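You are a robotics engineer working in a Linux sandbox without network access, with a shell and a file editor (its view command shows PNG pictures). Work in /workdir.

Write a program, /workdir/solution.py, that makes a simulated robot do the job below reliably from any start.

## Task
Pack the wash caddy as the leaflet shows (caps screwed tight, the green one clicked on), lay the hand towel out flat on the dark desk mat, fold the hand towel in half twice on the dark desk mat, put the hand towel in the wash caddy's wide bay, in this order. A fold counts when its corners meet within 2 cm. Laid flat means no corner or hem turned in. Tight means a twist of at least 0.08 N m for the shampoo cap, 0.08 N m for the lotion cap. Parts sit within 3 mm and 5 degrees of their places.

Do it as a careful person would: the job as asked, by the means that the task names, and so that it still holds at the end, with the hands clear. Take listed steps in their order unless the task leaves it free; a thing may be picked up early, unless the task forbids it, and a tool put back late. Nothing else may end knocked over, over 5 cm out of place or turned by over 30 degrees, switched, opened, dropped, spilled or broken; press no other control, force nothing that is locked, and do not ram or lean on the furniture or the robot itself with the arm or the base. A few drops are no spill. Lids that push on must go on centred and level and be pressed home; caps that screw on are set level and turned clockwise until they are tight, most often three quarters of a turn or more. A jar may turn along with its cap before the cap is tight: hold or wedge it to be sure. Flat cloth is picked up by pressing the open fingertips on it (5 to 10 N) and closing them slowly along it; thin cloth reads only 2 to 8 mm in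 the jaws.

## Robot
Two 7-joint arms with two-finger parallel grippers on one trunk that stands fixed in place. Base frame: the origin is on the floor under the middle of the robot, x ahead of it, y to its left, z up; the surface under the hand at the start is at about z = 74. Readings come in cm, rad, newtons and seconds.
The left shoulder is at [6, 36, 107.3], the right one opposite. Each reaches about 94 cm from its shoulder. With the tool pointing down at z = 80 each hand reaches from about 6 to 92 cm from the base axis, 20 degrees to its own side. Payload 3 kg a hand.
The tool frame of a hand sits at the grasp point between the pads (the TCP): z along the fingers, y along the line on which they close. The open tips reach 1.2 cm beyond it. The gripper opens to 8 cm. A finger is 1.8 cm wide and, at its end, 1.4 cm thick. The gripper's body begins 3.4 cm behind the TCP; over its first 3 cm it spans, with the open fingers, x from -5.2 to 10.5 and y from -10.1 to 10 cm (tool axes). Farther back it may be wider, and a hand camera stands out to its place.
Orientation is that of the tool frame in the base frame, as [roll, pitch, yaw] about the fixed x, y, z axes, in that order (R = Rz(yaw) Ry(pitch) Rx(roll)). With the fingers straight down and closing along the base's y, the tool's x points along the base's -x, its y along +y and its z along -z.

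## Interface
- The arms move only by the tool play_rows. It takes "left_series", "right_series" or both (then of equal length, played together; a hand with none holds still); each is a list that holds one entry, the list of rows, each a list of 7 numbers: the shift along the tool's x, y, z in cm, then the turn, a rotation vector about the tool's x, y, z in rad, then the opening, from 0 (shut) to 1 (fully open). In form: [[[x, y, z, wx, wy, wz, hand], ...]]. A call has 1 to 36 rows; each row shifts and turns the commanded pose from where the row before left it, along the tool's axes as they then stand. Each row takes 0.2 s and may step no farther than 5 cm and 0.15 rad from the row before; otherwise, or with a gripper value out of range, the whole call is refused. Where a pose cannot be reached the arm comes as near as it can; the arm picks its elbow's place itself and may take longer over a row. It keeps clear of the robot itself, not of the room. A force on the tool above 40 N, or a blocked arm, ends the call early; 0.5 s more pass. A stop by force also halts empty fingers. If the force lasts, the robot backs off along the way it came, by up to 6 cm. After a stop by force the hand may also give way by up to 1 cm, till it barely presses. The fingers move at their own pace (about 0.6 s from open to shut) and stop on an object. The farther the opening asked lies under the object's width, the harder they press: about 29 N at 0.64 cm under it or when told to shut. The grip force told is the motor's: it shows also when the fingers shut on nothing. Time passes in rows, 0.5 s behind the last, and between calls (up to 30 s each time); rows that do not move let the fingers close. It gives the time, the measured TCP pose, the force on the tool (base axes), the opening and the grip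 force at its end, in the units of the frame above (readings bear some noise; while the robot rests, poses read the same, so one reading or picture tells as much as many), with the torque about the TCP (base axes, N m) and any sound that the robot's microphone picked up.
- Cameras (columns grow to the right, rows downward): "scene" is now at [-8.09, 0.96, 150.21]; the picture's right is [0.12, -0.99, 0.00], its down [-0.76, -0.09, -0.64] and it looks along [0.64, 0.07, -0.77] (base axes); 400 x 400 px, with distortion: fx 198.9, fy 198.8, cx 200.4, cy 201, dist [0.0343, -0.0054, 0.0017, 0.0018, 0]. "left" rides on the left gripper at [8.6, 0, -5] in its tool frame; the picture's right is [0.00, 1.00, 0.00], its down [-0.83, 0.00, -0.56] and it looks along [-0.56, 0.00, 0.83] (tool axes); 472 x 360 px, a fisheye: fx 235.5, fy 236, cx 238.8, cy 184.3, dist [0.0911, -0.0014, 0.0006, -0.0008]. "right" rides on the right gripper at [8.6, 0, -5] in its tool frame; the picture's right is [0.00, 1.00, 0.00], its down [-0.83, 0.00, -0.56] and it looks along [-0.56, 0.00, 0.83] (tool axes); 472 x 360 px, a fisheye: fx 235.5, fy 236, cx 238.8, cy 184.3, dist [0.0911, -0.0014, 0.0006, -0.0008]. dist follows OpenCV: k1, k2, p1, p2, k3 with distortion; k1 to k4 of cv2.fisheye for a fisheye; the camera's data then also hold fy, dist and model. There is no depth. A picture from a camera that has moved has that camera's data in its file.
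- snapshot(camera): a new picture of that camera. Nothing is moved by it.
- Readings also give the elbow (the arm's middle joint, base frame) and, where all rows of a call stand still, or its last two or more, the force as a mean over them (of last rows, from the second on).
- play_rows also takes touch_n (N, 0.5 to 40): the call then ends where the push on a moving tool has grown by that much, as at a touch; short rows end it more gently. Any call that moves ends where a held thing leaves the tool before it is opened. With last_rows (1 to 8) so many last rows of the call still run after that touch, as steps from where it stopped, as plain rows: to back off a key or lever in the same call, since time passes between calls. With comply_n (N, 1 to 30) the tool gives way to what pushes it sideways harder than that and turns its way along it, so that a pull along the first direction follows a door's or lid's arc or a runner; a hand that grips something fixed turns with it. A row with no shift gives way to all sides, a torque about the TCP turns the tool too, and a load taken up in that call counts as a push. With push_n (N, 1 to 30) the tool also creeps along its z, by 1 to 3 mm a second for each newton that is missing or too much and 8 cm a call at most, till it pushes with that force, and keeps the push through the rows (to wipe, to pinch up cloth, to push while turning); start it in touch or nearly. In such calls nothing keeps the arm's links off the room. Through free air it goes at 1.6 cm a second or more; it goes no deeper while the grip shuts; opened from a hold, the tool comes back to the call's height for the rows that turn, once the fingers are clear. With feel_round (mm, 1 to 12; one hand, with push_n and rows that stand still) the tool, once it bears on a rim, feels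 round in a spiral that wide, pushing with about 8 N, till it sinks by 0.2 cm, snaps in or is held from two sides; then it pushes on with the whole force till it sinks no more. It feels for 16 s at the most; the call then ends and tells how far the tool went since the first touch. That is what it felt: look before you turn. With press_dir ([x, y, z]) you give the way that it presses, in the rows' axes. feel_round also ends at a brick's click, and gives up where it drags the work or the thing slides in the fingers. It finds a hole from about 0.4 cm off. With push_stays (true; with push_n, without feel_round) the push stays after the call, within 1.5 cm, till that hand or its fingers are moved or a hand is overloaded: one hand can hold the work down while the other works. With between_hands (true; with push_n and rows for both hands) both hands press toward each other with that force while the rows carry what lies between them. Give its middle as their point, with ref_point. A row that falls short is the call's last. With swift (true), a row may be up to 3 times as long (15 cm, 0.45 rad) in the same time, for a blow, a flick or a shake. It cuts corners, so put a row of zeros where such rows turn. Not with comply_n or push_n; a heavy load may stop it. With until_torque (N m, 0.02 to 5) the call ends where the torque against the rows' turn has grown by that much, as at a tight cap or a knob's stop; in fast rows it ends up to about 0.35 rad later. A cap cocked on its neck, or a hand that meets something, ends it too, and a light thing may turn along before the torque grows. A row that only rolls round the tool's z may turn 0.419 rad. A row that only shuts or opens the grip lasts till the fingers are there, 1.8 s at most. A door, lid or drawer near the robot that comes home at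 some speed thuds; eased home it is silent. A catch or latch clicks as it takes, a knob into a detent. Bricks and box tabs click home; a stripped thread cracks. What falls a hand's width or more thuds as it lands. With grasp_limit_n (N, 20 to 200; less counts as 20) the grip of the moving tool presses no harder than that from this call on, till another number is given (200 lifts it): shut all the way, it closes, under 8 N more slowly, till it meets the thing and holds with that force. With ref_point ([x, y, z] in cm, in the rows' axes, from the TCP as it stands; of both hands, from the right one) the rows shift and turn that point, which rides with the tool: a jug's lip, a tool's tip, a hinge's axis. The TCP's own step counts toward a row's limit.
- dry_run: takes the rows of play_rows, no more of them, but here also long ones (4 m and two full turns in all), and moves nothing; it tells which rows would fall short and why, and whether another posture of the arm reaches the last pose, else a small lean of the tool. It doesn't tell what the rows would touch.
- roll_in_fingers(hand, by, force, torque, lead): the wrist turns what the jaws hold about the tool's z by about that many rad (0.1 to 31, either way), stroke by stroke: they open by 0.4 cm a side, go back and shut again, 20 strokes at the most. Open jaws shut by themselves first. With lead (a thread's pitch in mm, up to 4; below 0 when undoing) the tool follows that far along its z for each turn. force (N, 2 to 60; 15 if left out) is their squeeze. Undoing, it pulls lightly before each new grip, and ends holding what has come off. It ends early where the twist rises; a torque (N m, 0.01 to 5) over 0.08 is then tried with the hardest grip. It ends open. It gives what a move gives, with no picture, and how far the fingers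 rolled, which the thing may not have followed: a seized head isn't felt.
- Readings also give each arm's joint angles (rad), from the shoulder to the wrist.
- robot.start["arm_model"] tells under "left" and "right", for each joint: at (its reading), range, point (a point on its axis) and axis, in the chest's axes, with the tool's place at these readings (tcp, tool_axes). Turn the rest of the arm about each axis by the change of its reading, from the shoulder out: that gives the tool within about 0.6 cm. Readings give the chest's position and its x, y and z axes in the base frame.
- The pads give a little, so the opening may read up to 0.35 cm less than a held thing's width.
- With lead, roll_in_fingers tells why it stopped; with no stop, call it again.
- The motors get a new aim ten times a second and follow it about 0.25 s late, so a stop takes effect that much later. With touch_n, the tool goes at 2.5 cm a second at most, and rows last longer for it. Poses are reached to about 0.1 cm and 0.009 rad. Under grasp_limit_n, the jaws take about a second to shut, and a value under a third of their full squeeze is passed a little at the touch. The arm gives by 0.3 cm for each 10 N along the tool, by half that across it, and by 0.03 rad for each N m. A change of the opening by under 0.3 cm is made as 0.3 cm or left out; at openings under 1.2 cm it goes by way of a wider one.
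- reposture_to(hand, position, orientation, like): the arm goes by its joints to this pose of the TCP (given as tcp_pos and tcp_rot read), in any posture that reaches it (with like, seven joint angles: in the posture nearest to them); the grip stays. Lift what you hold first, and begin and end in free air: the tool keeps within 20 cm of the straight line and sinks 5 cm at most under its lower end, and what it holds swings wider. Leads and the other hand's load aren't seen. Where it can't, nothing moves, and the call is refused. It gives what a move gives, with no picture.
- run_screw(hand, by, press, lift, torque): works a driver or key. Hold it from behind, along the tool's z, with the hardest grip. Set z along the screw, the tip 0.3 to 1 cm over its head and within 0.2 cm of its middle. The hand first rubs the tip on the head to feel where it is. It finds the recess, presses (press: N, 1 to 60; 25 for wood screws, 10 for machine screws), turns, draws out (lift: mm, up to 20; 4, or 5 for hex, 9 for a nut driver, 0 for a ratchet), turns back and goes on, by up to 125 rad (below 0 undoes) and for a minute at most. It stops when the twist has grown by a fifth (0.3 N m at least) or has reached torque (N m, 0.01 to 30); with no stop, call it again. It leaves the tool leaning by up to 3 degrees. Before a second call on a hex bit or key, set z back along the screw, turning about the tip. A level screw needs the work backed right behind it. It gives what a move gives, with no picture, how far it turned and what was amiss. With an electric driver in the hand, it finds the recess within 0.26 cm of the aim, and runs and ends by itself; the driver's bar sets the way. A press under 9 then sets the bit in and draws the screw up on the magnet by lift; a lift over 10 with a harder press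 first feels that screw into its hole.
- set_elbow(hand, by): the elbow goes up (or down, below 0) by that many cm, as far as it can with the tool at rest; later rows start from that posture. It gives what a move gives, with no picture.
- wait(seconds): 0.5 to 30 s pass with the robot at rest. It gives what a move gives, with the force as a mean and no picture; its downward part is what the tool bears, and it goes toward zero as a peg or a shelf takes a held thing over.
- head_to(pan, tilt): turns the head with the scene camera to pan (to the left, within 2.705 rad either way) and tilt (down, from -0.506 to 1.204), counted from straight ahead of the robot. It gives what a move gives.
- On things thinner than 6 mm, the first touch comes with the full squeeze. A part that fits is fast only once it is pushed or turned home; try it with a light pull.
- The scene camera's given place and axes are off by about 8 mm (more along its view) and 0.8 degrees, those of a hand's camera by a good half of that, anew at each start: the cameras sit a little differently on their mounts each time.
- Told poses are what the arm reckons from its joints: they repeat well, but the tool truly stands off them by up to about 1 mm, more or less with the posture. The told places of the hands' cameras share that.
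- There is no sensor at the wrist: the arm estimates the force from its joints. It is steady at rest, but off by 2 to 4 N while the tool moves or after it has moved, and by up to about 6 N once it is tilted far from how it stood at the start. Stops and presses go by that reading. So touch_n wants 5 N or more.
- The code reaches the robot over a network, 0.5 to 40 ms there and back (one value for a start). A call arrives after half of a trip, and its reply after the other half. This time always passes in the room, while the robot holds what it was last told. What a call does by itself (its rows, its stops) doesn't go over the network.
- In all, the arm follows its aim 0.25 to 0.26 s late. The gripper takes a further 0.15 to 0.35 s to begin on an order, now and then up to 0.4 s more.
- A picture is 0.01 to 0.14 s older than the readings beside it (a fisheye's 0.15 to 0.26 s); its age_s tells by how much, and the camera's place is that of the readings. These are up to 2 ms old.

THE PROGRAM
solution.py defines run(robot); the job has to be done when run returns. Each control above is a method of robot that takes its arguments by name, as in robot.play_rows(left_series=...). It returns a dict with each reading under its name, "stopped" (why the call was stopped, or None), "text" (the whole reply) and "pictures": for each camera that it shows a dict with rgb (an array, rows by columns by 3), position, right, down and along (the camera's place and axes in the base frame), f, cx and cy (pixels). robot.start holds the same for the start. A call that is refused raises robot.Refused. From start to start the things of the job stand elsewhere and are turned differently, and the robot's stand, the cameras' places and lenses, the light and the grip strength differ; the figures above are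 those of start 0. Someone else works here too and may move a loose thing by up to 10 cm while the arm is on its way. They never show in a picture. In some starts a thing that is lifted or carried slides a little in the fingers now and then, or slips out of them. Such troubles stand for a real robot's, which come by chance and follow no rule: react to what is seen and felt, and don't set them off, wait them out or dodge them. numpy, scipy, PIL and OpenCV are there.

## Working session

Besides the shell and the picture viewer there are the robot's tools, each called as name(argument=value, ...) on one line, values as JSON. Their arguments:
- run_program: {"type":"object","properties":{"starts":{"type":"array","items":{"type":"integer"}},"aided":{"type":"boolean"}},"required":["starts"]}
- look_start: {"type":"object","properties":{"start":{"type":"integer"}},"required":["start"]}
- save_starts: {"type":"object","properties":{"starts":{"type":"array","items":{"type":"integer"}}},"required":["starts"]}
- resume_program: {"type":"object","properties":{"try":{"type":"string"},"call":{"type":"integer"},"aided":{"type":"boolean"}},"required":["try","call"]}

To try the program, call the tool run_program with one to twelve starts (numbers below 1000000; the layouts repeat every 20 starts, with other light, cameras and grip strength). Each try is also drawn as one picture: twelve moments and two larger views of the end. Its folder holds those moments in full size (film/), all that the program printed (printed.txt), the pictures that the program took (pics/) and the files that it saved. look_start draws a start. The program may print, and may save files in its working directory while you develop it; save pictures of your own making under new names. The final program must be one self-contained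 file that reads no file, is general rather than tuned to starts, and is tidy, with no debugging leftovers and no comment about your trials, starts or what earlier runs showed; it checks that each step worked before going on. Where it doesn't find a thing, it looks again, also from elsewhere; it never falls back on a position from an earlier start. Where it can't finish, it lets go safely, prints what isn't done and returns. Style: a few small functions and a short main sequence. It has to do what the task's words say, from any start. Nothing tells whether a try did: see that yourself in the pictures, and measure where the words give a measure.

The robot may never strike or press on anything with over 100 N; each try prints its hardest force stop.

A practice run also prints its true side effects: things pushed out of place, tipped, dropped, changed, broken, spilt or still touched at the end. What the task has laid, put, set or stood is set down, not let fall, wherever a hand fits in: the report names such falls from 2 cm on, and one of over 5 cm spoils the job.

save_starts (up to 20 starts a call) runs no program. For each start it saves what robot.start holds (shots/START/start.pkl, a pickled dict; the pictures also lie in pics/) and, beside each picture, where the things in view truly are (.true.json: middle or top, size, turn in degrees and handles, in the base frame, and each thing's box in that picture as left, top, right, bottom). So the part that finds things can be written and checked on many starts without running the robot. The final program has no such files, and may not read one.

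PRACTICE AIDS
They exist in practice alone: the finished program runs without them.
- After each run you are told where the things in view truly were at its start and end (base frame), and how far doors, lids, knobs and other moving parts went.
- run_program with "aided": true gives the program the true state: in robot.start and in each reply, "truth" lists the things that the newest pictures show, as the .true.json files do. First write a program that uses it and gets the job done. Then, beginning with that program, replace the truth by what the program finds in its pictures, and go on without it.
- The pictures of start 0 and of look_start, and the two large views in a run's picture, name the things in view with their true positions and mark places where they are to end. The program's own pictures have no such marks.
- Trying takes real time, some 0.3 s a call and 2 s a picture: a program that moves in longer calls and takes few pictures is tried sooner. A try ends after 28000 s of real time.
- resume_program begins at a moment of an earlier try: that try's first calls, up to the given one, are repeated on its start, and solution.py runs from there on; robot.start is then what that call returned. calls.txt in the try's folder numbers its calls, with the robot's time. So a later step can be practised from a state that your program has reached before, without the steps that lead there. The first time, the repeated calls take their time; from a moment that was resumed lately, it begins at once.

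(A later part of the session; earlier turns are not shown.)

```bash
cd /workdir && cat dev/base.py dev/towelsee.py
```

```text
"""Packs the wash caddy, then spreads the hand towel, folds it twice and lays it in the wide bay.

Lengths are in cm, in the base frame. A pose is [x, y, z, yaw, lean x, lean y]: the fingers point
down, the hand camera looks along yaw, and the wrist leans that many rad along x and y.
"""
from collections import namedtuple
from contextlib import suppress
from functools import partial
from itertools import combinations, product

import cv2
import numpy as np
from scipy.ndimage import gaussian_filter, map_coordinates, minimum_filter1d, uniform_filter
from scipy.spatial.transform import Rotation

TABLE = 74.0
TIP = 1.2  # the fingertips reach this far beyond the TCP
FINGERS_DOWN = np.diag([-1.0, 1.0, -1.0])


class Trouble(Exception):
    """A step did not go as planned."""


# ---------------------------------------------------------------- geometry

def turn(vector):
    return Rotation.from_rotvec(vector).as_matrix()


def norm(v):
    return np.linalg.norm(v, axis=-1)


def unit(v):
    return v / (np.linalg.norm(v, axis=-1, keepdims=True) + 1e-9)


def heading(v):
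    return np.arctan2(v[1], v[0])


def toward(angle):
    return np.array([np.cos(angle), np.sin(angle)])


def left_of(v):
    return np.stack([-v[..., 1], v[..., 0]], axis=-1)


def wrap(angle, period=2 * np.pi):
    return (angle + period / 2) % period - period / 2


def level(xy, z):
    return np.concatenate([xy, np.full(np.shape(xy)[:-1] + (1,), z)], axis=-1)


def pose(xy, z, yaw=0.0, lean=(0.0, 0.0)):
    return np.array([xy[0], xy[1], z, yaw, lean[0], lean[1]], float)


def shifted(p, xy=(0.0, 0.0), z=0.0):
    return p + pose(xy, z)


def tool_axes(p):
    return turn([-p[5], p[4], 0]) @ turn([0, 0, p[3]]) @ FINGERS_DOWN


# ---------------------------------------------------------------- motion

class Hand:
    def __init__(self, rig, name):
        self.rig, self.name = rig, name
        self.opening = min(self.gap, 8.0)
        self.mount = np.zeros(8)  # its camera's errors: shift and turn on the mount, and the arm's sag
        model = rig.robot.start["arm_model"][name]
        self.shoulder = np.add(rig.state["chest position"], model["point"][0])
        self.yaw_range = np.sort(np.multiply(model["range"][6], -np.dot(model["axis"][6], model["tool_axes"][2])))

    @property
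    def gap(self):
        return self.rig.state[f"{self.name}_finger_gap"]

    @property
    def holds(self):
        return self.opening == 0 and self.gap > 0.1

    @property
    def pose(self):
        position = self.rig.state[f"{self.name}_tcp_pos"]
        axes = Rotation.from_euler("xyz", self.rig.state[f"{self.name}_tcp_rot"]).as_matrix()
        lean = -unit(axes[:2, 2]) * np.arccos(np.clip(-axes[2, 2], -1, 1))
        yaw = heading(-(turn([lean[1], -lean[0], 0]) @ axes)[:, 0])
        middle = np.mean(self.yaws(position))
        return pose(position, position[2], middle + wrap(yaw - middle), lean)

    def yaws(self, xy):
        """The least and the greatest yaw that the wrist allows over xy."""
        return heading(xy[:2] - self.shoulder[:2]) + self.yaw_range + [0.25, -0.25]

    def reaches(self, p):
        along = tool_axes(p)[:, 2]
        flange = p[:3] - 21.0 * along - self.shoulder
        wrist = np.hypot(flange @ along, norm(np.cross(flange, along)) - 8.8)
        low, high = self.yaws(p)
        return 22.3 < wrist < 70.3 and low <= p[3] <= high

    def eased(self, p):
        """Pose p, turned and leant just enough to be within reach."""
        p = pose(p, p[2], np.clip(p[3], *self.yaws(p)), p[4:])
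        outward = unit(p[:2] - self.shoulder[:2])
        tries = (p + pose((0, 0), 0, 0, by * outward) for by in sorted(np.linspace(-0.6, 0.6, 25), key=abs))
        return next((q for q in tries if self.reaches(q)), p)

    def go(self, *poses, **options):
        self.rig.go({self: poses or [self.pose]}, **options)

    def touch(self, p, force=6):
        """Goes to pose p until it touches something; gives the height it came to."""
        self.go(p, step=0.5, touch_n=force)
        return self.pose[2]

    def press(self, force, rows, **options):
        """Pushes straight down; gives the height it came to."""
        self.go(rest=rows, push_n=force, press_dir=(-tool_axes(self.pose)[2]).tolist(), **options)
        return self.pose[2]

    def grip(self, opening):
        self.go(opening=opening, rest=2)

    def withdraw(self, height):
        """Opens and goes straight up to at least that height."""
        self.grip(max(self.opening, 5.5))
        self.go(self.eased(shifted(self.pose, z=max(height - self.pose[2], 0))), step=3)

    def unwind(self):
        """Brings the elbow back over the shoulder if the upper arm has twisted; for use in free air."""
        for radius, height in ((57, 36), (60, 32), (55, 28)):
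            if abs(self.rig.state[f"{self.name}_joint angles"][2]) < 0.9:
                return
            way = unit(self.pose[:2] - self.shoulder[:2])
            with suppress(Trouble):
                self.rig.call("reposture_to", hand=self.name, position=[*(self.shoulder[:2] + radius * way).tolist(), TABLE + height],
                              orientation=[np.pi, 0.0, np.pi], like=[float(heading(way)), 0.3, 0.0, 1.8, 0.0, 1.1, 0.0])

    def look(self, *poses, **options):
        self.go(*poses, rest=2, **options)
        return View(self.rig.picture(self.name), self.mount)


class Rig:
    def __init__(self, robot):
        self.robot, self.state, self.snaps = robot, robot.start, 0
        self.left, self.right = Hand(self, "left"), Hand(self, "right")

    def call(self, control, **arguments):
        try:
            self.state = getattr(self.robot, control)(**arguments)
        except self.robot.Refused as refusal:
            raise Trouble(f"{control} was refused: {refusal}") from None
        self.snaps += "heard: snap" in self.state["text"]
        return self.state

    def picture(self, camera):
        return self.robot.snapshot(camera=camera)["pictures"][camera]

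    def go(self, ways, opening=None, step=4.0, rest=0, **options):
        """Takes the hands through their poses together. opening is one width, or one for each pose."""
        marks = np.array([[hand.pose, *way] for hand, way in ways.items()])
        legs = np.diff(marks, axis=1)
        counts = np.maximum(norm(legs[..., :3]) / step, norm(legs[..., 3:]) / 0.13).max(axis=0)
        counts = np.ceil(np.maximum(counts, 1)).astype(int)
        series = {}
        for hand, mark in zip(ways, marks):
            path = [mark[0], *np.vstack([np.linspace(a, b, n + 1)[1:] for a, b, n in zip(mark, mark[1:], counts)])]
            widths = list(np.repeat(np.broadcast_to(hand.opening if opening is None else opening, len(counts)), counts))
            hand.opening = widths[-1]
            path, widths = path + path[-1:] * rest, widths + widths[-1:] * rest
            series[f"{hand.name}_series"] = [row(a, b, width) for a, b, width in zip(path, path[1:], widths)]
        for first in range(0, counts.sum() + rest, 36):
            reply = self.call("play_rows", **{name: [rows[first:first + 36]] for name, rows in series.items()}, **options)
            if reply["stopped"] and ("touch_n" in options or "feel_round" in options):
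                return
            if reply["stopped"] or "out of reach" in reply["text"]:
                raise Trouble(reply["stopped"] or "a pose was out of reach")


def row(a, b, opening):
    axes = tool_axes(a)
    twist = Rotation.from_matrix(axes.T @ tool_axes(b)).as_rotvec()
    return [*(axes.T @ (b[:3] - a[:3])).tolist(), *twist.tolist(), float(opening) / 8]


# ---------------------------------------------------------------- pictures

HUES = {"pink": 342, "green": 125, "blue": 210, "orange": 27}
MOUNT_SLACK = np.repeat([0.5, 0.008, 0.004], [3, 3, 2])
CONTRASTS = {"pink": (1, -1, 0), "green": (-0.5, 1, -0.5), "blue": (-0.5, -0.5, 1), "orange": (1, 0, -1), "dark": (-0.3, -0.3, -0.3)}


class View:
    """A picture, freed of its colour cast, with the camera that took it."""

    def __init__(self, picture, mount=np.zeros(8)):
        self.camera, self.mount = picture, mount
        self.axes = Rotation.from_matrix(np.transpose([picture[k] for k in ("right", "down", "along")])).as_matrix()
        rgb = picture["rgb"].astype(np.float32) + 1
        tint = (rgb / rgb.mean(axis=2, keepdims=True)).reshape(-1, 3)
        greyish = np.ptp(tint, axis=1) < max(0.4, np.percentile(np.ptp(tint, axis=1), 20))
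        self.rgb = rgb / np.median(tint[greyish], axis=0)
        self.hsv = cv2.cvtColor(cv2.GaussianBlur(self.rgb, (0, 0), 0.8), cv2.COLOR_RGB2HSV)

    def rays(self, points, mount=None):
        mount = self.mount if mount is None else mount
        return ((points - self.camera["position"]) @ (turn([*mount[6:], 0]) @ self.axes) - mount[:3]) @ turn(mount[3:6])

    def project(self, points, mount=None):
        rays, camera = self.rays(points, mount), self.camera
        angle = np.arctan2(norm(rays[..., :2]), rays[..., 2])[..., None]
        if camera["model"] == "fisheye":
            spread, terms = angle, camera["dist"]
        else:
            spread, terms = np.tan(np.minimum(angle, 1.1)), camera["dist"][:2]
        spread = spread * np.polyval([*terms[::-1], 1], spread ** 2)
        return unit(rays[..., :2]) * spread * [camera["f"], camera["fy"]] + [camera["cx"], camera["cy"]]

    def mask(self, colour):
        hue, saturation, value = np.moveaxis(self.hsv, 2, 0)
        return ((np.abs(wrap(hue - HUES[colour], 360)) < 24) & (saturation > 0.27) & (saturation * value > 12)).astype(np.float32)

    def contrast(self, colour):
        return cv2.GaussianBlur(self.rgb @ np.float32(CONTRASTS[colour]), (0, 0), 0.7)

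    def at(self, image, points):
        """The image's values where the points show; NaN outside the picture."""
        return sample(image, self.project(points))


def sample(image, pixels):
    return map_coordinates(image, [pixels[..., 1], pixels[..., 0]], order=1, cval=np.nan)


def grid(centre, reach, spacing):
    """A square of table points: the first index runs along x, the second along y."""
    ticks = np.arange(-reach, reach, spacing)
    return np.stack(np.meshgrid(centre[0] + ticks, centre[1] + ticks, indexing="ij"), axis=-1)


def peak(scores, places):
    index = np.unravel_index(np.argmax(scores), scores.shape)
    return scores[index], places[index]


def colour_edges(view, colour, starts, normals, width):
    """Where the colour ends, searched from these pixels along their normals."""
    steps = np.arange(-width - 1, width + 1.1, 0.25)
    profiles = sample(view.contrast(colour), starts[:, None] + steps[:, None] * normals[:, None])
    falls = np.nan_to_num(profiles[:, :-8] - profiles[:, 8:])
    best = falls.argmax(axis=1)[:, None]
    weights = np.maximum(falls - 0.7 * falls.max(axis=1, keepdims=True), 0) * (np.abs(np.arange(falls.shape[1]) - best) <= 5)
    offsets = weights @ steps[4:-4] / (weights.sum(axis=1) + 1e-9)
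    found = (falls.max(axis=1) > 7) & (np.abs(steps[4:-4][best[:, 0]]) < width)
    return starts + offsets[:, None] * normals, found


def robust_fit(misfit, values, expected, slack, scale):
    """Least squares that discounts misfits beyond scale and holds the values to expected +- slack."""
    free = np.flatnonzero(slack)
    nudges = np.diag(slack)[free]
    errors = misfit(values)
    slopes = np.transpose([(misfit(values + 1e-3 * nudge) - errors) / 1e-3 for nudge in nudges])
    steps = np.zeros(len(free))
    for _ in range(12):
        weighted = slopes.T / (1 + ((errors + slopes @ steps) / scale) ** 2)
        steps = -np.linalg.solve(weighted @ slopes + np.eye(len(free)), weighted @ errors + (values - expected)[free] / slack[free])
    return values + steps @ nudges
# ---------------------------------------------------------------- finding the mat and the towel

LONG, SHORT = 41.7, 27.5  # the towel's sides
CELL = 0.2  # the spacing of a view from above

Tip = namedtuple("Tip", "point inward angle square")  # square: a clean corner of the cloth


def towel_middle(view):
    places = grid((60, 10), 60, 1.0)
    cloth = share_seen([view], [view.mask("orange")], places, [TABLE + 2])
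    lit = np.nan_to_num(view.at(view.hsv[..., 2], level(places, TABLE + 2)))
    score, middle = peak(gaussian_filter(cloth * lit, 5), places)
    return middle if score > 0.2 * np.median(view.hsv[..., 2]) else None


def rough_mat_corner(view, middle):
    """The mat's near left corner: where it first turns bright on the way out from the towel."""
    steps, across = np.arange(0, 55, 0.25), np.arange(-14, 14, 1.0)
    corner = []
    for way in np.array([(-1, 0), (0, 1)]):
        points = level(middle + steps[:, None, None] * way + across[:, None] * left_of(way), TABLE)
        light = np.median(np.nan_to_num(view.at(view.rgb[..., 2], points)), axis=1)
        rise = light[6:] - light[:-6]
        if rise.max() < 0.3 * np.median(light[:60]):
            raise Trouble("cannot see the edge of the mat")
        corner.append(middle + steps[3 + np.argmax(rise)] * way)
    return np.array([corner[0][0], corner[1][1]])


def fit_mat(views, corner):
    """Fits the mat's near and left edges, and the camera's errors with them; gives their corner."""
    edge = np.array([(0, -y, 0) for y in range(2, 60)] + [(x, 0, 0) for x in range(2, 38)], float)
    outward = np.where(edge[:, :1] > 0, (0, 1, 0), (-1, 0, 0))
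    start = values = np.r_[views[0].mount, corner, TABLE, 0]

    def misfit(values):
        return np.concatenate([np.sum((view.project(placed(points, values[8:]), values[:8]) - edges) * normals, axis=1)
                               for view, points, normals, edges in marks])

    for width in (20, 12, 6, 3):
        marks = []
        for view in views:
            here, out, along = (view.project(placed(edge + 0.1 * way, values[8:])) for way in (0, outward, np.cross(outward, (0, 0, 1))))
            normals = left_of(unit(along - here))
            normals *= np.sign(np.sum(normals * (out - here), axis=1))[:, None]
            edges, found = colour_edges(view, "dark", here, normals, width)
            marks.append((view, edge[found], normals[found], edges[found]))
        values = robust_fit(misfit, values, start, np.r_[MOUNT_SLACK, 2, 2, 0, 0.05], width / 6)
        views[0].mount[:] = values[:8]
    return values[8:10]


class Towel:
    """The towel as a view from above shows it within a box of the table: outline, tips and dark lines."""

    def __init__(self, view, low, high, height=TABLE + 0.3):
        places = grid((low + high) / 2, np.max(high - low) / 2, CELL)
        self.origin = places[0, 0]
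        orange, hue, light = (np.nan_to_num(view.at(image, level(places, height)))
                              for image in (view.contrast("orange"), view.mask("orange"), view.rgb[..., 0]))
        inside = (hue > 0.5) & np.all((places > low) & (places < high), axis=-1)
        if inside.sum() * CELL ** 2 < 60:
            raise Trouble("cannot see the towel")
        cloth = np.uint8(inside & (orange > 0.4 * np.median(orange[inside])))
        contour = max(cv2.findContours(cloth, cv2.RETR_EXTERNAL, cv2.CHAIN_APPROX_NONE)[0], key=cv2.contourArea)
        cloth = cv2.fillPoly(np.zeros_like(cloth), [contour], 1)
        self.depth = cv2.distanceTransform(cloth, cv2.DIST_L2, 5) * CELL - cv2.distanceTransform(1 - cloth, cv2.DIST_L2, 5) * CELL
        self.spread = cloth.sum() * CELL ** 2 / (LONG * SHORT)
        self.middle = places[cloth > 0].mean(axis=0)
        light = gaussian_filter(light, 0.8)
        self.lines = (1 - light / np.maximum(cv2.morphologyEx(light, cv2.MORPH_CLOSE, np.ones((9, 9))), 1)) * (self.depth > 0.7)
        self.outline = self.even(self.origin + gaussian_filter(contour[:, 0, ::-1] * CELL, (1, 0), mode="wrap"))
        self.tips = list(self.find_tips())

    @staticmethod
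    def even(ring):
        """The ring, anticlockwise and in steps of one cell."""
        ring = ring if cv2.contourArea(np.float32(ring), oriented=True) > 0 else ring[::-1]
        run = np.r_[0, np.cumsum(norm(np.diff(ring, axis=0)))]
        return np.transpose([np.interp(np.arange(0, run[-1], CELL), run, axis) for axis in ring.T])

    def find_tips(self, reach=20):
        ring = self.outline
        back, ahead = unit(np.roll(ring, reach, axis=0) - ring), unit(np.roll(ring, -reach, axis=0) - ring)
        angles = (heading(back.T) - heading(ahead.T)) % (2 * np.pi)
        for i in np.flatnonzero((angles == minimum_filter1d(angles, 2 * reach, mode="wrap")) & (angles < 2.3)):
            (a, b), (c, d) = (ring.take(i + side * np.array([9, 30]), axis=0, mode="wrap") for side in (-1, 1))
            square = abs(unit(b - a) @ unit(d - c)) < 0.3
            apex = a + (b - a) * (left_of(d - c) @ (c - a)) / (left_of(d - c) @ (b - a)) if square else ring[i]
            square = square and norm(apex - ring[i]) < 0.9
            yield Tip(apex if square else ring[i], unit(back[i] + ahead[i]), angles[i], square)

    def at(self, image, points):
        return np.nan_to_num(sample(image, (points - self.origin)[..., ::-1] / CELL), nan=-1)

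    def edge_between(self, a, b):
        """The share of the way from a to b along which an edge of the cloth shows, outlined or as a dark line."""
        points = np.linspace(a, b, 80)[6:-6, None] + np.arange(-1.4, 1.5, CELL)[:, None] * left_of(unit(b - a))
        line = uniform_filter(self.at(self.lines, points), (5, 1)).max(axis=1) > 0.035
        depth = self.at(self.depth, points)
        return np.mean(line | ((depth.min(axis=1) < 0) & (depth.max(axis=1) > 0)))

    def creases(self, margin):
        """The area of the dark lines farther than margin from the outline."""
        return np.sum((self.lines > 0.06) & (self.depth > margin)) * CELL ** 2

    def size(self):
        return np.sort(cv2.minAreaRect(np.float32(self.outline))[1])
```

```bash
cd /workdir && cat dev/kitsee.py dev/dbg.py dev/mf.py dev/mt.py; cat bq.py bv.py
```

```text
# ---------------------------------------------------------------- finding the kit
# A kit maps "caddy", ("bottle", colour) and ("cap", colour) to [x, y, z of the foot, yaw].
# The caddy's place is that of its middle socket.

SOCKETS = {"pink": 8.2, "green": -8.2, "blue": 0.0}  # along the caddy, as the leaflet shows them
BAY = (0.0, 14.35)
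CADDY_FLOOR, CADDY_RIM, TRAY_FLOOR = TABLE + 0.6, TABLE + 4.7, TABLE + 0.4
BOTTLE_HEIGHT = {"pink": 10.0, "green": 11.6, "blue": 10.0}
CAP_HEIGHT = {"pink": 2.0, "green": 3.6, "blue": 2.0}
CAP_HOME = {"pink": 8.4, "green": 8.5, "blue": 8.4}  # a closed cap's rim above the bottle's foot

Solid = namedtuple("Solid", "thing colour points clean")  # clean: the heights at which its outline is fitted
Marks = namedtuple("Marks", "view thing points normals edges sought")


def prism(*rings):
    """The vertices of a square prism with rounded edges, from (half width, radius, height) rings."""
    angles = np.linspace(0, np.pi / 2, 6) + np.arange(4)[:, None] * np.pi / 2
    signs = np.sign(toward(angles.mean(axis=1))).T[:, None]
    return np.vstack([level(((half - r) * signs + r * toward(angles.T).T).reshape(-1, 2), z) for half, r, z in rings])


def kit_solids():
    for colour, along in SOCKETS.items():
        yield Solid("caddy", colour, prism((2.3, 0.01, 0), (2.3, 0.01, 4.1)) + [along, 0, 0], (2.8, 9))
        yield Solid(("bottle", colour), colour, prism((1.78, 0.5, 0), (1.78, 0.5, 8.32), (1.3, 0.05, 8.65)), (4.5, 9))
        yield Solid(("bottle", colour), colour, prism((1.1, 1.1, 8.7), (1.1, 1.1, BOTTLE_HEIGHT[colour])), (0, 0))
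        yield Solid(("cap", colour), colour, prism((1.45, 1.45, 0), (1.45, 1.45, CAP_HEIGHT[colour])), (0.3, 9))


SOLIDS = list(kit_solids())


def placed(points, place):
    return np.asarray(points) @ turn([0, 0, place[3]]).T + place[:3]


def socket(kit, colour):
    return placed([SOCKETS[colour], 0, 0], kit["caddy"])


def outline(view, solid, kit):
    """The solid's own vertices that make its outline in the view, and that outline in pixels."""
    points = placed(solid.points, kit[solid.thing])
    rays = view.rays(points)
    hull = cv2.convexHull(np.float32(rays[:, :2] / np.maximum(rays[:, 2:], 0.1)), returnPoints=False)[:, 0]
    return solid.points[hull], np.float32(view.project(points[hull]))


def share_seen(views, masks, places, heights):
    """For each place, the share of the views whose mask is set there at these heights."""
    values = np.array([view.at(mask, level(places, z)) for view, mask in zip(views, masks) for z in heights])
    return np.nansum(values, axis=0) / np.maximum(np.isfinite(values).sum(axis=0), 0.7 * len(values))


def kit_middle(view):
    """Where the three colours lie closest together on the table."""
    places = grid((65, 0), 70, 1.0)
    near = [gaussian_filter(share_seen([view], [view.mask(c)], places, [TABLE + 4]), 7) for c in SOCKETS]
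    score, middle = peak(np.min(near, axis=0), places)
    return middle if score > 0.02 else None


def search_kit(views, middle, spacing=0.3):
    """The rough places of those things that the views agree on."""
    places = grid(middle, 27, spacing)
    masks = {colour: [view.mask(colour) for view in views] for colour in SOCKETS}

    def fill(colour, heights, width):
        return uniform_filter(share_seen(views, masks[colour], places, heights), int(width / spacing) | 1)

    rims = {colour: fill(colour, [CADDY_RIM - 0.3], 4.8) for colour in SOCKETS}
    rows = [(sum(np.sqrt(np.roll(np.maximum(rims[c], 0), np.rint(-along * toward(yaw) / spacing).astype(int), (0, 1)))
                 for c, along in SOCKETS.items()), yaw) for yaw in np.arange(-1.0, 1.01, 0.05)]
    scores, yaw = max(rows, key=lambda entry: entry[0].max())
    score, xy = peak(scores, places)
    kit = {"caddy": np.array([*xy, CADDY_FLOOR, yaw])} if score > 1.5 else {}
    for colour in SOCKETS:
        score, xy = peak(fill(colour, TABLE + np.array([6.0, 7.5, 8.8]), 3.3), places)
        if score < 0.5:
            continue
        packed = "caddy" in kit and norm(xy - socket(kit, colour)[:2]) < 1.5
        kit["bottle", colour] = np.array([*xy, CADDY_FLOOR if packed else TRAY_FLOOR, yaw])
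        capped = share_seen(views, masks[colour], grid(xy, 0.4, 0.2), [CADDY_FLOOR + BOTTLE_HEIGHT[colour]]).mean()
        for (view, mask), solid in product(zip(views, masks[colour]), SOLIDS):
            if solid.colour == colour and solid.thing in kit:
                cv2.fillConvexPoly(mask, np.int32(outline(view, solid, kit)[1]), 0)
        loose, spot = peak(fill(colour, TRAY_FLOOR + CAP_HEIGHT[colour] * np.array([0.4, 0.9]), 2.1), places)
        if max(capped, loose) > 0.45:
            kit["cap", colour] = np.r_[spot, TRAY_FLOOR, 0] if loose > capped else np.r_[xy, CADDY_FLOOR + CAP_HOME[colour], 0]
    return kit


def outline_marks(view, kit, width):
    """For each solid: points of its free outline, their normals in the picture and the edge pixels found there."""
    solids = [solid for solid in SOLIDS if solid.thing in kit]
    shapes = [outline(view, solid, kit) for solid in solids]
    depths = [norm(view.rays(placed(solid.points.mean(axis=0), kit[solid.thing]))) for solid in solids]
    for solid, (vertices, pixels), depth in zip(solids, shapes, depths):
        run = np.r_[0, np.cumsum(norm(np.roll(pixels, -1, axis=0) - pixels))]
        stations = np.linspace(0, run[-1], 60, endpoint=False) + [[0], [0.3]]
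        own = np.stack([np.interp(stations, run, np.r_[axis, axis[0]]) for axis in vertices.T], axis=-1)
        here, next_to = view.project(placed(own, kit[solid.thing]))
        normals = left_of(unit(next_to - here))
        normals *= np.sign(np.sum(normals * (here - pixels.mean(axis=0)), axis=1))[:, None]
        edges, found = colour_edges(view, solid.colour, here, normals, width)
        free = (own[0, :, 2] > solid.clean[0]) & (own[0, :, 2] < solid.clean[1])
        for other, (_, cover), other_depth in zip(solids, shapes, depths):
            if other is not solid and (other_depth < depth or other.colour == solid.colour):
                free &= np.array([cv2.pointPolygonTest(cover, point, True) < -2 for point in here.tolist()])
        yield Marks(view, solid.thing, own[0][free & found], normals[free & found], edges[free & found], free.sum())


def fit_kit(views, kit, calibrate=False):
    """Moves the things (and the camera on its mount) until their outlines lie on the colour edges."""
    start = np.r_[views[0].mount, np.ravel(list(kit.values()))]
    heights = [0.01 if thing == "caddy" else 0.03 if place[2] < CADDY_RIM else 1.0 for thing, place in kit.items()]
    slack = np.r_[MOUNT_SLACK * calibrate, np.ravel([(1.0, 1.0, z, 0.3) for z in heights])]

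    def misfit(values):
        places = dict(zip(kit, values[8:].reshape(-1, 4)))
        return np.concatenate([np.sum((m.view.project(placed(m.points, places[m.thing]), values[:8]) - m.edges) * m.normals, axis=1)
                               for m in marks])

    values = start
    for width in (8, 6, 4, 3, 2.5):
        marks = [mark for view in views for mark in outline_marks(view, kit, width)]
        values = robust_fit(misfit, values, start, slack, width / 5)
        kit = dict(zip(kit, values[8:].reshape(-1, 4)))
        views[0].mount[:] = values[:8]
    return kit


def support(views, kit, things, width=1.5):
    """The share of the things' free outline along which the views show a colour edge."""
    marks = [m for view in views for m in outline_marks(view, kit, width) if m.thing in things]
    return sum(len(m.points) for m in marks) / max(sum(m.sought for m in marks), 10)


import time as _time, json as _json
_LOG = []
def log(*a):
    s = ' '.join(str(np.round(x, 2).tolist()) if isinstance(x, (np.ndarray, float, np.floating)) else str(x) for x in a)
    with open('log.txt', 'a') as f: f.write(s + '\n')
_LAY = LAYOUTS
def layout(robot):
    return int(np.argmin([np.abs(np.array(l) - robot.start['left_tcp_pos']).sum() for l in _LAY]))
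class Spy:
    def __init__(s, r): s._r = r; s.start = r.start; s.Refused = r.Refused; s.n = 0; s.t0 = _time.time(); s.truth = {t['name']: t for t in r.start.get('truth', [])}
    def __getattr__(s, name):
        def f(**kw):
            r = getattr(s._r, name)(**kw); s.n += 1
            if name == "snapshot":
                s.truth.update({t['name']: t for t in r.get('truth', [])}); log(f'  #{s.n} snap', kw['camera']); return r
            hs = [h for h in ('left', 'right') if h + '_series' in kw or kw.get('hand') == h]
            o = {k: (np.round(v, 2).tolist() if not isinstance(v, str) else v) for k, v in kw.items() if not k.endswith('series') and k != 'hand'}
            if 't' not in r: log(f'  #{s.n}', name, r['text']); return r
            known = tuple(['t:', 'left_', 'right_', 'chest', 'head', 'left joints', 'right joints'])
            extra = [l for l in r['text'].split('\n') if not l.startswith(known)]
            log(f'  #{s.n} t={r["t"]} r={_time.time()-s.t0:.0f}', '' if name == 'play_rows' else name, o or '', *[f'{h[0]}:p{r[h+"_tcp_pos"]} F{r[h+"_ft_force"]} g{r[h+"_finger_gap"]} q{np.round(r[h+"_joint angles"],1).tolist()}' for h in hs], *[e[:300] for e in extra])
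            return r
        return f
NAMES={('bottle','pink'):'shampoo bottle',('bottle','green'):'mist bottle',('bottle','blue'):'lotion bottle',('cap','pink'):'shampoo cap',('cap','green'):'mist cap',('cap','blue'):'lotion cap'}
def spy_kit(hand, kit):
    T = hand.rig.robot.truth; out = {}
    for k, v in kit.items():
        n = 'wash caddy' if k == 'caddy' else NAMES[k]
        t = np.zeros(2) if n not in T else np.array(T[n]['centre'][:2]) + ([0, -9.75] if k == 'caddy' else 0)
        out[k if k == 'caddy' else k[0][0] + k[1][0]] = np.r_[v[:2] - t, v[2:3 if k[0] == 'cap' else 4]].round(2).tolist()
    log('KIT', out, hand.mount.round(3).tolist())
def spy(hand, what, thing, p):
    T = hand.rig.robot.truth
    if T:
        hand.rig.robot.snapshot(camera=hand.name); log('SPY', what, thing, p, T[NAMES[thing]]['centre'], T[NAMES['bottle', thing[1]]]['centre'])
def draw(v,T,c,r=34,px=0.25):
    g=grid(c,r,px); im=np.stack([np.nan_to_num(v.at(v.rgb[...,k],level(g,74.3))) for k in (2,1,0)],-1); im=np.uint8(np.clip(im[::-1,::-1],0,255)).copy()
    P=lambda p:(int(len(g)-1-(p[1]-g[0,0,1])/px),int(len(g)-1-(p[0]-g[0,0,0])/px))
    if T is None: return im
    im[T.at(T.lines,g)[::-1,::-1]>0.06]=(255,0,0)
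    for t in T.tips: cv2.circle(im,P(t.point),4,(0,255,0) if t.square else (0,0,255),1); cv2.line(im,P(t.point),P(t.point+3*t.inward),(255,255,255),1)
    for a,b in combinations(T.tips,2):
        d=norm(a.point-b.point)
        if 34<d<44.5 and T.edge_between(a.point,b.point)>0.45: cv2.putText(im,f'{d:.0f}/{T.edge_between(a.point,b.point):.2f}',P((a.point+b.point)/2+[0,8]),0,.4,(255,255,0),1)
    cv2.putText(im,f'{T.spread:.2f} {T.size().round(1)} c{T.creases(1.0):.1f} {T.creases(2.2):.1f}',(4,len(g)-6),0,.45,(255,255,255),1)
    return im
_NT = [0]
def spy_towel(rig, view, towel, desk):
    _NT[0] += 1
    c = desk.caddy + [0, 30.5] if towel.middle[1] > desk.caddy[1] else towel.middle
    cv2.imwrite(f'top{_NT[0]:02d}.png', draw(view, towel, c))
    t = rig.robot.truth.get('hand towel', {})
    log('LEAF', rig.robot.truth.get('wash caddy leaflet', {}).get('centre'), rig.robot.truth.get('wash caddy', {}).get('centre'))
    log('TOP', _NT[0], round(towel.spread, 2), [(x.point.round(1).tolist(), int(x.square)) for x in towel.tips], t.get('own_corners'), t.get('lies_open'))
def spy_cloth(tag, *hands):
    for h in hands:
        if h.rig.robot.truth: h.rig.robot.snapshot(camera=h.name)
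    log(tag, [h.pose.round(2).tolist() for h in hands], hands[0].rig.robot.truth.get('hand towel', {}).get('own_corners'))

def bay_looks(hand, bay):
    if not hand.rig.robot.truth: return
    for yaw, lean, dz in ((-1.2, 0.59, 14), (0.5, 0.1, 12)):
        p = pose((0, 0), 0, yaw, lean * toward(yaw))
        p[:3] = np.r_[bay - [10.5, 7.5], TABLE + 2] - tool_axes(p) @ (np.array([8.6, 0, -5]) + (dz + 9) * np.array([-0.56, 0, 0.83]))
        p[2] = max(p[2], TABLE + 17)
        with suppress(Trouble):
            hand.look(*route(hand, p, 0), opening=8)
            log('CLOOK', 'bay', hand.rig.robot.truth.get('hand towel', {}).get('own_corners'))
_run, _is_folded = run, is_folded
_FORCE = [None]
def is_folded(towel, folds):
    ok = _is_folded(towel, folds)
    stage = 3 if abs(towel.origin[0] - towel.middle[0]) < 22 and towel.depth.shape[0] < 200 else folds
    if _FORCE[0] == stage:
        _FORCE[0] = None; log('FORCED', stage, ok); return False
    return ok
def run(robot):
    _FORCE[0] = VARIANT.get(layout(robot))
    log('P', {}); _run(Spy(robot))
def run(robot):
    rig = Rig(Spy(robot))
    c = rig.robot.truth['wash caddy']['centre']
    kit = {'caddy': np.array([c[0], c[1] - 9.75, CADDY_FLOOR, 0])}
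    globals()['survey'] = lambda hand, k: kit
    log('P', {})
    try:
        stow_towel(rig, kit)
    except Trouble as t:
        log('GIVE UP', t); print('give up', t)
import sys,glob,re,numpy as np
from bv import *
rows=[]
for run in sys.argv[1:]:
    for d in sorted(glob.glob(f'runs/{run}_start*')):
        st=d.split('start')[1]
        try: vs=bay_views(run,st)
        except Exception as e: print(run,st,e); continue
        for n,(v,bay,C,_) in enumerate(vs):
            try: T=S['Towel'](v,bay-18,bay+18,76)
            except Exception as e: continue
            g=S['grid'](bay,18,0.2)
            L=(T.at(T.lines,g)>0.06)&(T.at(T.depth,g)>2.2)
            x=g[...,0]-T.outline[:,0].min()
            prof=[np.sum(L&(x>=a)&(x<a+2))*0.04 for a in range(2,20,2)]
            rows.append((M(C),f'{run}/{st}/{n} M{M(C):.1f} size{T.size().round(1)} c{T.creases(2.2):.1f} prof{np.round(prof,1).tolist()} mid{(T.middle-bay).round(1)}'))
for r in sorted(rows): print(r[1])
# bay views: bv.py run/start[/n] ...
import sys,re,glob,json,ast,cv2,numpy as np
from offl import S,load
def bay_views(run,st):
    d=f'/workdir/runs/{run}_start{st}'; L=open(d+'/log.txt').read().split('\n'); pics=[f for f in sorted(glob.glob(d+'/pics/*.png')) if '/000_' not in f]; k=-1; rel=False; out=[]
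    for l in L:
        if ' snap ' in l: k+=1
        if l.startswith('DESK'): v=[float(x) for x in re.findall(r'-?\d+\.\d*',l)]; desk=S['Desk'](v[0],v[1],np.array(v[2:4])); mount=np.array(v[4:])
        if l.startswith('REL3'): rel=True
        if l.startswith('TOP') and rel:
            rel=False; m=re.search(r'(\[\[[-\d., \[\]]*\]\]) ([\d.]+)$',l)
            if not m or k>=len(pics): continue
            C=np.array(ast.literal_eval(m.group(1)))
            if C[:,1].mean()<desk.caddy[1]: out.append((S['View'](load(pics[k]),mount),desk.caddy-[0,9.9],C,[S['View'](load(p),mount) for p in pics[k+1:k+3]]))
    return out
def M(C): return max(np.linalg.norm(a[:2]-b[:2]) for a in C for b in C)
if __name__=='__main__':
    ims=[]
    for a in sys.argv[1:]:
        run,st,*n=a.split('/'); v,bay,C,_=bay_views(run,st)[int(n[0]) if n else -1]
        T=S['Towel'](v,bay-18,bay+18,76); g=S['grid'](bay,16,0.1)[:,45:-45]
        im=np.stack([np.nan_to_num(v.at(v.rgb[...,k],S['level'](g,76))) for k in (2,1,0)],-1); im=np.uint8(np.clip(im*200/np.percentile(im[...,2],80),0,255))
        im2=im.copy(); im2[(T.at(T.lines,g)>0.06)&(T.at(T.depth,g)>2.2)]=(255,0,0)
        im=np.hstack([im[::-1,::-1],im2[::-1,::-1]]).copy()
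        cv2.putText(im,f'{a} M{M(C):.1f} {T.size().round(1)} c{T.creases(2.2):.1f}',(4,14),0,.5,(0,255,0),1); ims.append(im)
    while len(ims)%3: ims.append(ims[0]*0)
    cv2.imwrite('/workdir/v/a.png',np.vstack([np.hstack(ims[i:i+3]) for i in range(0,len(ims),3)]))
```

```bash
cd /workdir && python3 bq.py 026 027 028 030 038 2>&1 | tail -80; python3 bv.py 038/139/0 038/139/1 038/139/2 038/118/0 038/118/1 026/43
```

```text
028/99/2 M0.6 size[15.1 20.7] c0.6 prof[0.0, 0.0, 0.0, 0.0, 0.4, 0.1, 0.1, 0.0, 0.0] mid[-1.3 -0.2]
030/51/0 M0.6 size[14.6 21.4] c0.0 prof[0.0, 0.0, 0.0, 0.0, 0.0, 0.0, 0.0, 0.0, 0.0] mid[-0.8 -0. ]
038/113/0 M0.7 size[14.3 21. ] c0.0 prof[0.0, 0.0, 0.0, 0.0, 0.0, 0.0, 0.0, 0.0, 0.0] mid[-0.8  0.3]
030/57/0 M0.7 size[14.3 21. ] c0.1 prof[0.0, 0.0, 0.1, 0.0, 0.0, 0.0, 0.0, 0.0, 0.0] mid[-1.  -0.3]
030/40/0 M0.8 size[14.4 21.1] c0.0 prof[0.0, 0.0, 0.0, 0.0, 0.0, 0.0, 0.0, 0.0, 0.0] mid[-0.7  0.6]
026/59/0 M0.9 size[14.8 20.8] c0.0 prof[0.0, 0.0, 0.0, 0.0, 0.0, 0.0, 0.0, 0.0, 0.0] mid[-0.5 -0.2]
026/46/0 M0.9 size[14.3 21.5] c0.1 prof[0.0, 0.0, 0.0, 0.0, 0.0, 0.1, 0.0, 0.0, 0.0] mid[-0.8  0.4]
038/111/0 M1.0 size[14.3 21.2] c0.0 prof[0.0, 0.0, 0.0, 0.0, 0.0, 0.0, 0.0, 0.0, 0.0] mid[-1.1  0.3]
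026/57/0 M1.0 size[14.2 20.6] c0.7 prof[0.0, 0.0, 0.0, 0.0, 0.2, 0.4, 0.0, 0.0, 0.0] mid[-0.5  0.1]
038/112/0 M1.0 size[14.4 21. ] c0.0 prof[0.0, 0.0, 0.0, 0.0, 0.0, 0.0, 0.0, 0.0, 0.0] mid[-1.3  0.3]
026/49/0 M1.1 size[14.3 21.1] c0.0 prof[0.0, 0.0, 0.0, 0.0, 0.0, 0.0, 0.0, 0.0, 0.0] mid[-0.6  0.7]
028/82/0 M1.1 size[15.2 22.7] c0.0 prof[0.0, 0.0, 0.0, 0.0, 0.0, 0.0, 0.0, 0.0, 0.0] mid[0.1 1.6]
026/51/0 M1.1 size[14.3 21. ] c0.0 prof[0.0, 0.0, 0.0, 0.0, 0.0, 0.0, 0.0, 0.0, 0.0] mid[-0.5  0.7]
028/99/0 M1.1 size[15.2 20.8] c7.4 prof[0.0, 0.0, 0.0, 0.0, 1.3, 6.1, 0.0, 0.0, 0.0] mid[-2.  -0.3]
026/53/0 M1.1 size[14.4 21.2] c0.4 prof[0.0, 0.0, 0.0, 0.0, 0.1, 0.4, 0.0, 0.0, 0.0] mid[-0.6  0.2]
038/114/0 M1.1 size[14.9 21.1] c0.3 prof[0.0, 0.0, 0.0, 0.0, 0.0, 0.2, 0.1, 0.0, 0.0] mid[-0.2  0.6]
028/80/0 M1.1 size[15.2 22.8] c0.0 prof[0.0, 0.0, 0.0, 0.0, 0.0, 0.0, 0.0, 0.0, 0.0] mid[0.1 1.2]
028/89/0 M1.1 size[14.2 20.8] c0.0 prof[0.0, 0.0, 0.0, 0.0, 0.0, 0.0, 0.0, 0.0, 0.0] mid[-1.2 -0.6]
028/86/0 M1.2 size[14.4 21.4] c0.0 prof[0.0, 0.0, 0.0, 0.0, 0.0, 0.0, 0.0, 0.0, 0.0] mid[ 0.4 -0.2]
028/82/1 M1.2 size[15.2 23.1] c0.3 prof[0.3, 0.0, 0.0, 0.0, 0.0, 0.0, 0.0, 0.0, 0.0] mid[-0.1  0.9]
038/117/0 M1.3 size[14.8 20.9] c0.0 prof[0.0, 0.0, 0.0, 0.0, 0.0, 0.0, 0.0, 0.0, 0.0] mid[-1.7  0.4]
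026/40/0 M1.3 size[14.7 20.7] c0.0 prof[0.0, 0.0, 0.0, 0.0, 0.0, 0.0, 0.0, 0.0, 0.0] mid[-1.3  0.3]
038/139/1 M1.3 size[15.7 21. ] c6.4 prof[0.0, 0.0, 0.0, 0.0, 0.5, 5.8, 0.0, 0.0, 0.0] mid[-1.  -0.3]
028/81/0 M1.3 size[14.8 21.1] c0.0 prof[0.0, 0.0, 0.0, 0.0, 0.0, 0.0, 0.0, 0.0, 0.0] mid[-0.6  0.3]
030/49/0 M1.3 size[14.4 20.8] c0.7 prof[0.0, 0.0, 0.0, 0.0, 0.2, 0.4, 0.0, 0.0, 0.0] mid[-1.3 -0. ]
028/84/0 M1.3 size[14.2 21.2] c0.0 prof[0.0, 0.0, 0.0, 0.0, 0.0, 0.0, 0.0, 0.0, 0.0] mid[-0.8 -0.5]
026/45/0 M1.4 size[14.3 21.2] c0.0 prof[0.0, 0.0, 0.0, 0.0, 0.0, 0.0, 0.0, 0.0, 0.0] mid[-1.3 -0.3]
030/53/0 M1.4 size[14.5 21. ] c2.4 prof[0.0, 0.0, 0.0, 0.0, 0.3, 1.8, 0.3, 0.0, 0.0] mid[-0.5  0.5]
028/87/0 M1.5 size[14.4 20.8] c0.0 prof[0.0, 0.0, 0.0, 0.0, 0.0, 0.0, 0.0, 0.0, 0.0] mid[-1.3 -0. ]
038/139/0 M1.5 size[15.5 20.5] c10.3 prof[0.0, 0.0, 0.0, 0.0, 2.8, 7.4, 0.0, 0.0, 0.2] mid[-1.3 -0.4]
028/83/1 M1.5 size[15.2 20.9] c1.4 prof[0.0, 0.2, 0.0, 0.0, 0.0, 0.0, 0.0, 0.6, 0.6] mid[-0.7  0.1]
028/99/1 M1.5 size[15.2 20. ] c10.5 prof[0.0, 0.0, 0.0, 1.6, 6.4, 2.5, 0.0, 0.0, 0.0] mid[-0.8 -0.4]
030/46/0 M1.5 size[14.7 20.7] c0.0 prof[0.0, 0.0, 0.0, 0.0, 0.0, 0.0, 0.0, 0.0, 0.0] mid[-0.9  0.3]
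027/73/0 M1.5 size[16.1 19.5] c11.2 prof[0.0, 0.0, 0.0, 2.1, 9.1, 0.0, 0.0, 0.0, 0.0] mid[-1.6  0.4]
028/88/0 M1.6 size[15.1 20.9] c0.0 prof[0.0, 0.0, 0.0, 0.0, 0.0, 0.0, 0.0, 0.0, 0.0] mid[-0.4 -0.2]
027/60/0 M1.6 size[14.5 20.8] c0.2 prof[0.0, 0.0, 0.0, 0.0, 0.0, 0.1, 0.1, 0.0, 0.0] mid[-0.3  0.3]
038/118/1 M1.6 size[15.  21.2] c0.3 prof[0.0, 0.0, 0.0, 0.0, 0.0, 0.3, 0.0, 0.0, 0.0] mid[-1.7  0.2]
027/69/0 M1.6 size[14.4 20.6] c5.8 prof[0.0, 0.0, 0.0, 0.2, 3.5, 2.0, 0.0, 0.0, 0.0] mid[-0.4  0.3]
028/93/0 M1.6 size[15.6 22. ] c0.1 prof[0.0, 0.0, 0.0, 0.0, 0.0, 0.0, 0.1, 0.0, 0.0] mid[-0.1  0.9]
038/139/2 M1.7 size[16.1 20.5] c6.8 prof[0.0, 0.0, 0.0, 0.0, 2.6, 4.2, 0.0, 0.0, 0.0] mid[-1.3 -0.2]
028/83/0 M1.7 size[16.2 20.2] c7.4 prof[0.0, 0.0, 0.0, 0.0, 0.4, 6.9, 0.0, 0.0, 0.0] mid[-2.3 -0.6]
038/126/0 M1.7 size[14.5 21. ] c0.1 prof[0.1, 0.0, 0.0, 0.0, 0.0, 0.0, 0.0, 0.0, 0.0] mid[-0.4  0.4]
028/98/0 M1.8 size[15.3 20.5] c0.0 prof[0.0, 0.0, 0.0, 0.0, 0.0, 0.0, 0.0, 0.0, 0.0] mid[-0.9  0.2]
028/93/1 M1.8 size[15.9 21.8] c4.3 prof[4.3, 0.0, 0.0, 0.0, 0.0, 0.0, 0.0, 0.0, 0.0] mid[-1.1  0.8]
027/63/0 M1.9 size[15.8 17.6] c7.6 prof[0.0, 0.0, 0.0, 2.8, 4.8, 0.0, 0.0, 0.0, 0.0] mid[-1.6  0.2]
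038/118/0 M1.9 size[14.8 20.6] c5.2 prof[0.0, 0.0, 0.0, 0.0, 1.2, 4.0, 0.0, 0.0, 0.0] mid[-2.  0.]
026/50/0 M1.9 size[15.4 20.6] c0.0 prof[0.0, 0.0, 0.0, 0.0, 0.0, 0.0, 0.0, 0.0, 0.0] mid[-0.1  0.1]
027/65/0 M2.1 size[16.3 17.5] c8.5 prof[0.0, 0.0, 4.8, 3.7, 0.0, 0.0, 0.0, 0.0, 0.0] mid[-0.3  0.7]
026/41/0 M2.6 size[15.2 21. ] c0.0 prof[0.0, 0.0, 0.0, 0.0, 0.0, 0.0, 0.0, 0.0, 0.0] mid[-1.1  0.7]
026/52/0 M2.6 size[14.6 21.2] c0.0 prof[0.0, 0.0, 0.0, 0.0, 0.0, 0.0, 0.0, 0.0, 0.0] mid[0.2 0.5]
027/71/0 M3.6 size[15.2 21.1] c6.3 prof[2.5, 0.0, 0.0, 0.0, 1.3, 1.1, 1.3, 0.0, 0.0] mid[-1.   0.8]
027/77/0 M3.9 size[15.6 22.3] c16.4 prof[9.7, 2.3, 0.0, 0.0, 0.0, 0.1, 4.3, 0.0, 0.0] mid[0.1 0.8]
027/66/0 M5.0 size[15.4 17.5] c2.5 prof[1.1, 0.0, 0.0, 0.0, 1.4, 0.0, 0.0, 0.0, 0.0] mid[-2.2  0.3]
027/61/0 M5.1 size[16.5 22.1] c18.0 prof[6.2, 4.4, 0.0, 0.1, 2.9, 4.0, 0.3, 0.0, 0.0] mid[-0.7  0.7]
027/79/0 M5.3 size[17.2 19. ] c22.3 prof[9.8, 0.5, 0.0, 1.3, 10.4, 0.2, 0.0, 0.0, 0.0] mid[ 0.4 -0.9]
027/72/0 M7.7 size[14.7 22.4] c21.9 prof[6.4, 4.7, 0.0, 0.4, 4.2, 4.6, 1.4, 0.0, 0.0] mid[-1.6 -0.9]
026/43/0 M9.0 size[15.1 20.6] c6.2 prof[0.0, 0.0, 0.0, 0.0, 0.0, 5.0, 1.2, 0.0, 0.0] mid[-2.   0.1]
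027/70/0 M9.7 size[15.2 22.2] c23.0 prof[2.1, 7.1, 4.2, 0.0, 0.1, 2.2, 7.0, 0.3, 0.0] mid[ 0.5 -0.5]
```

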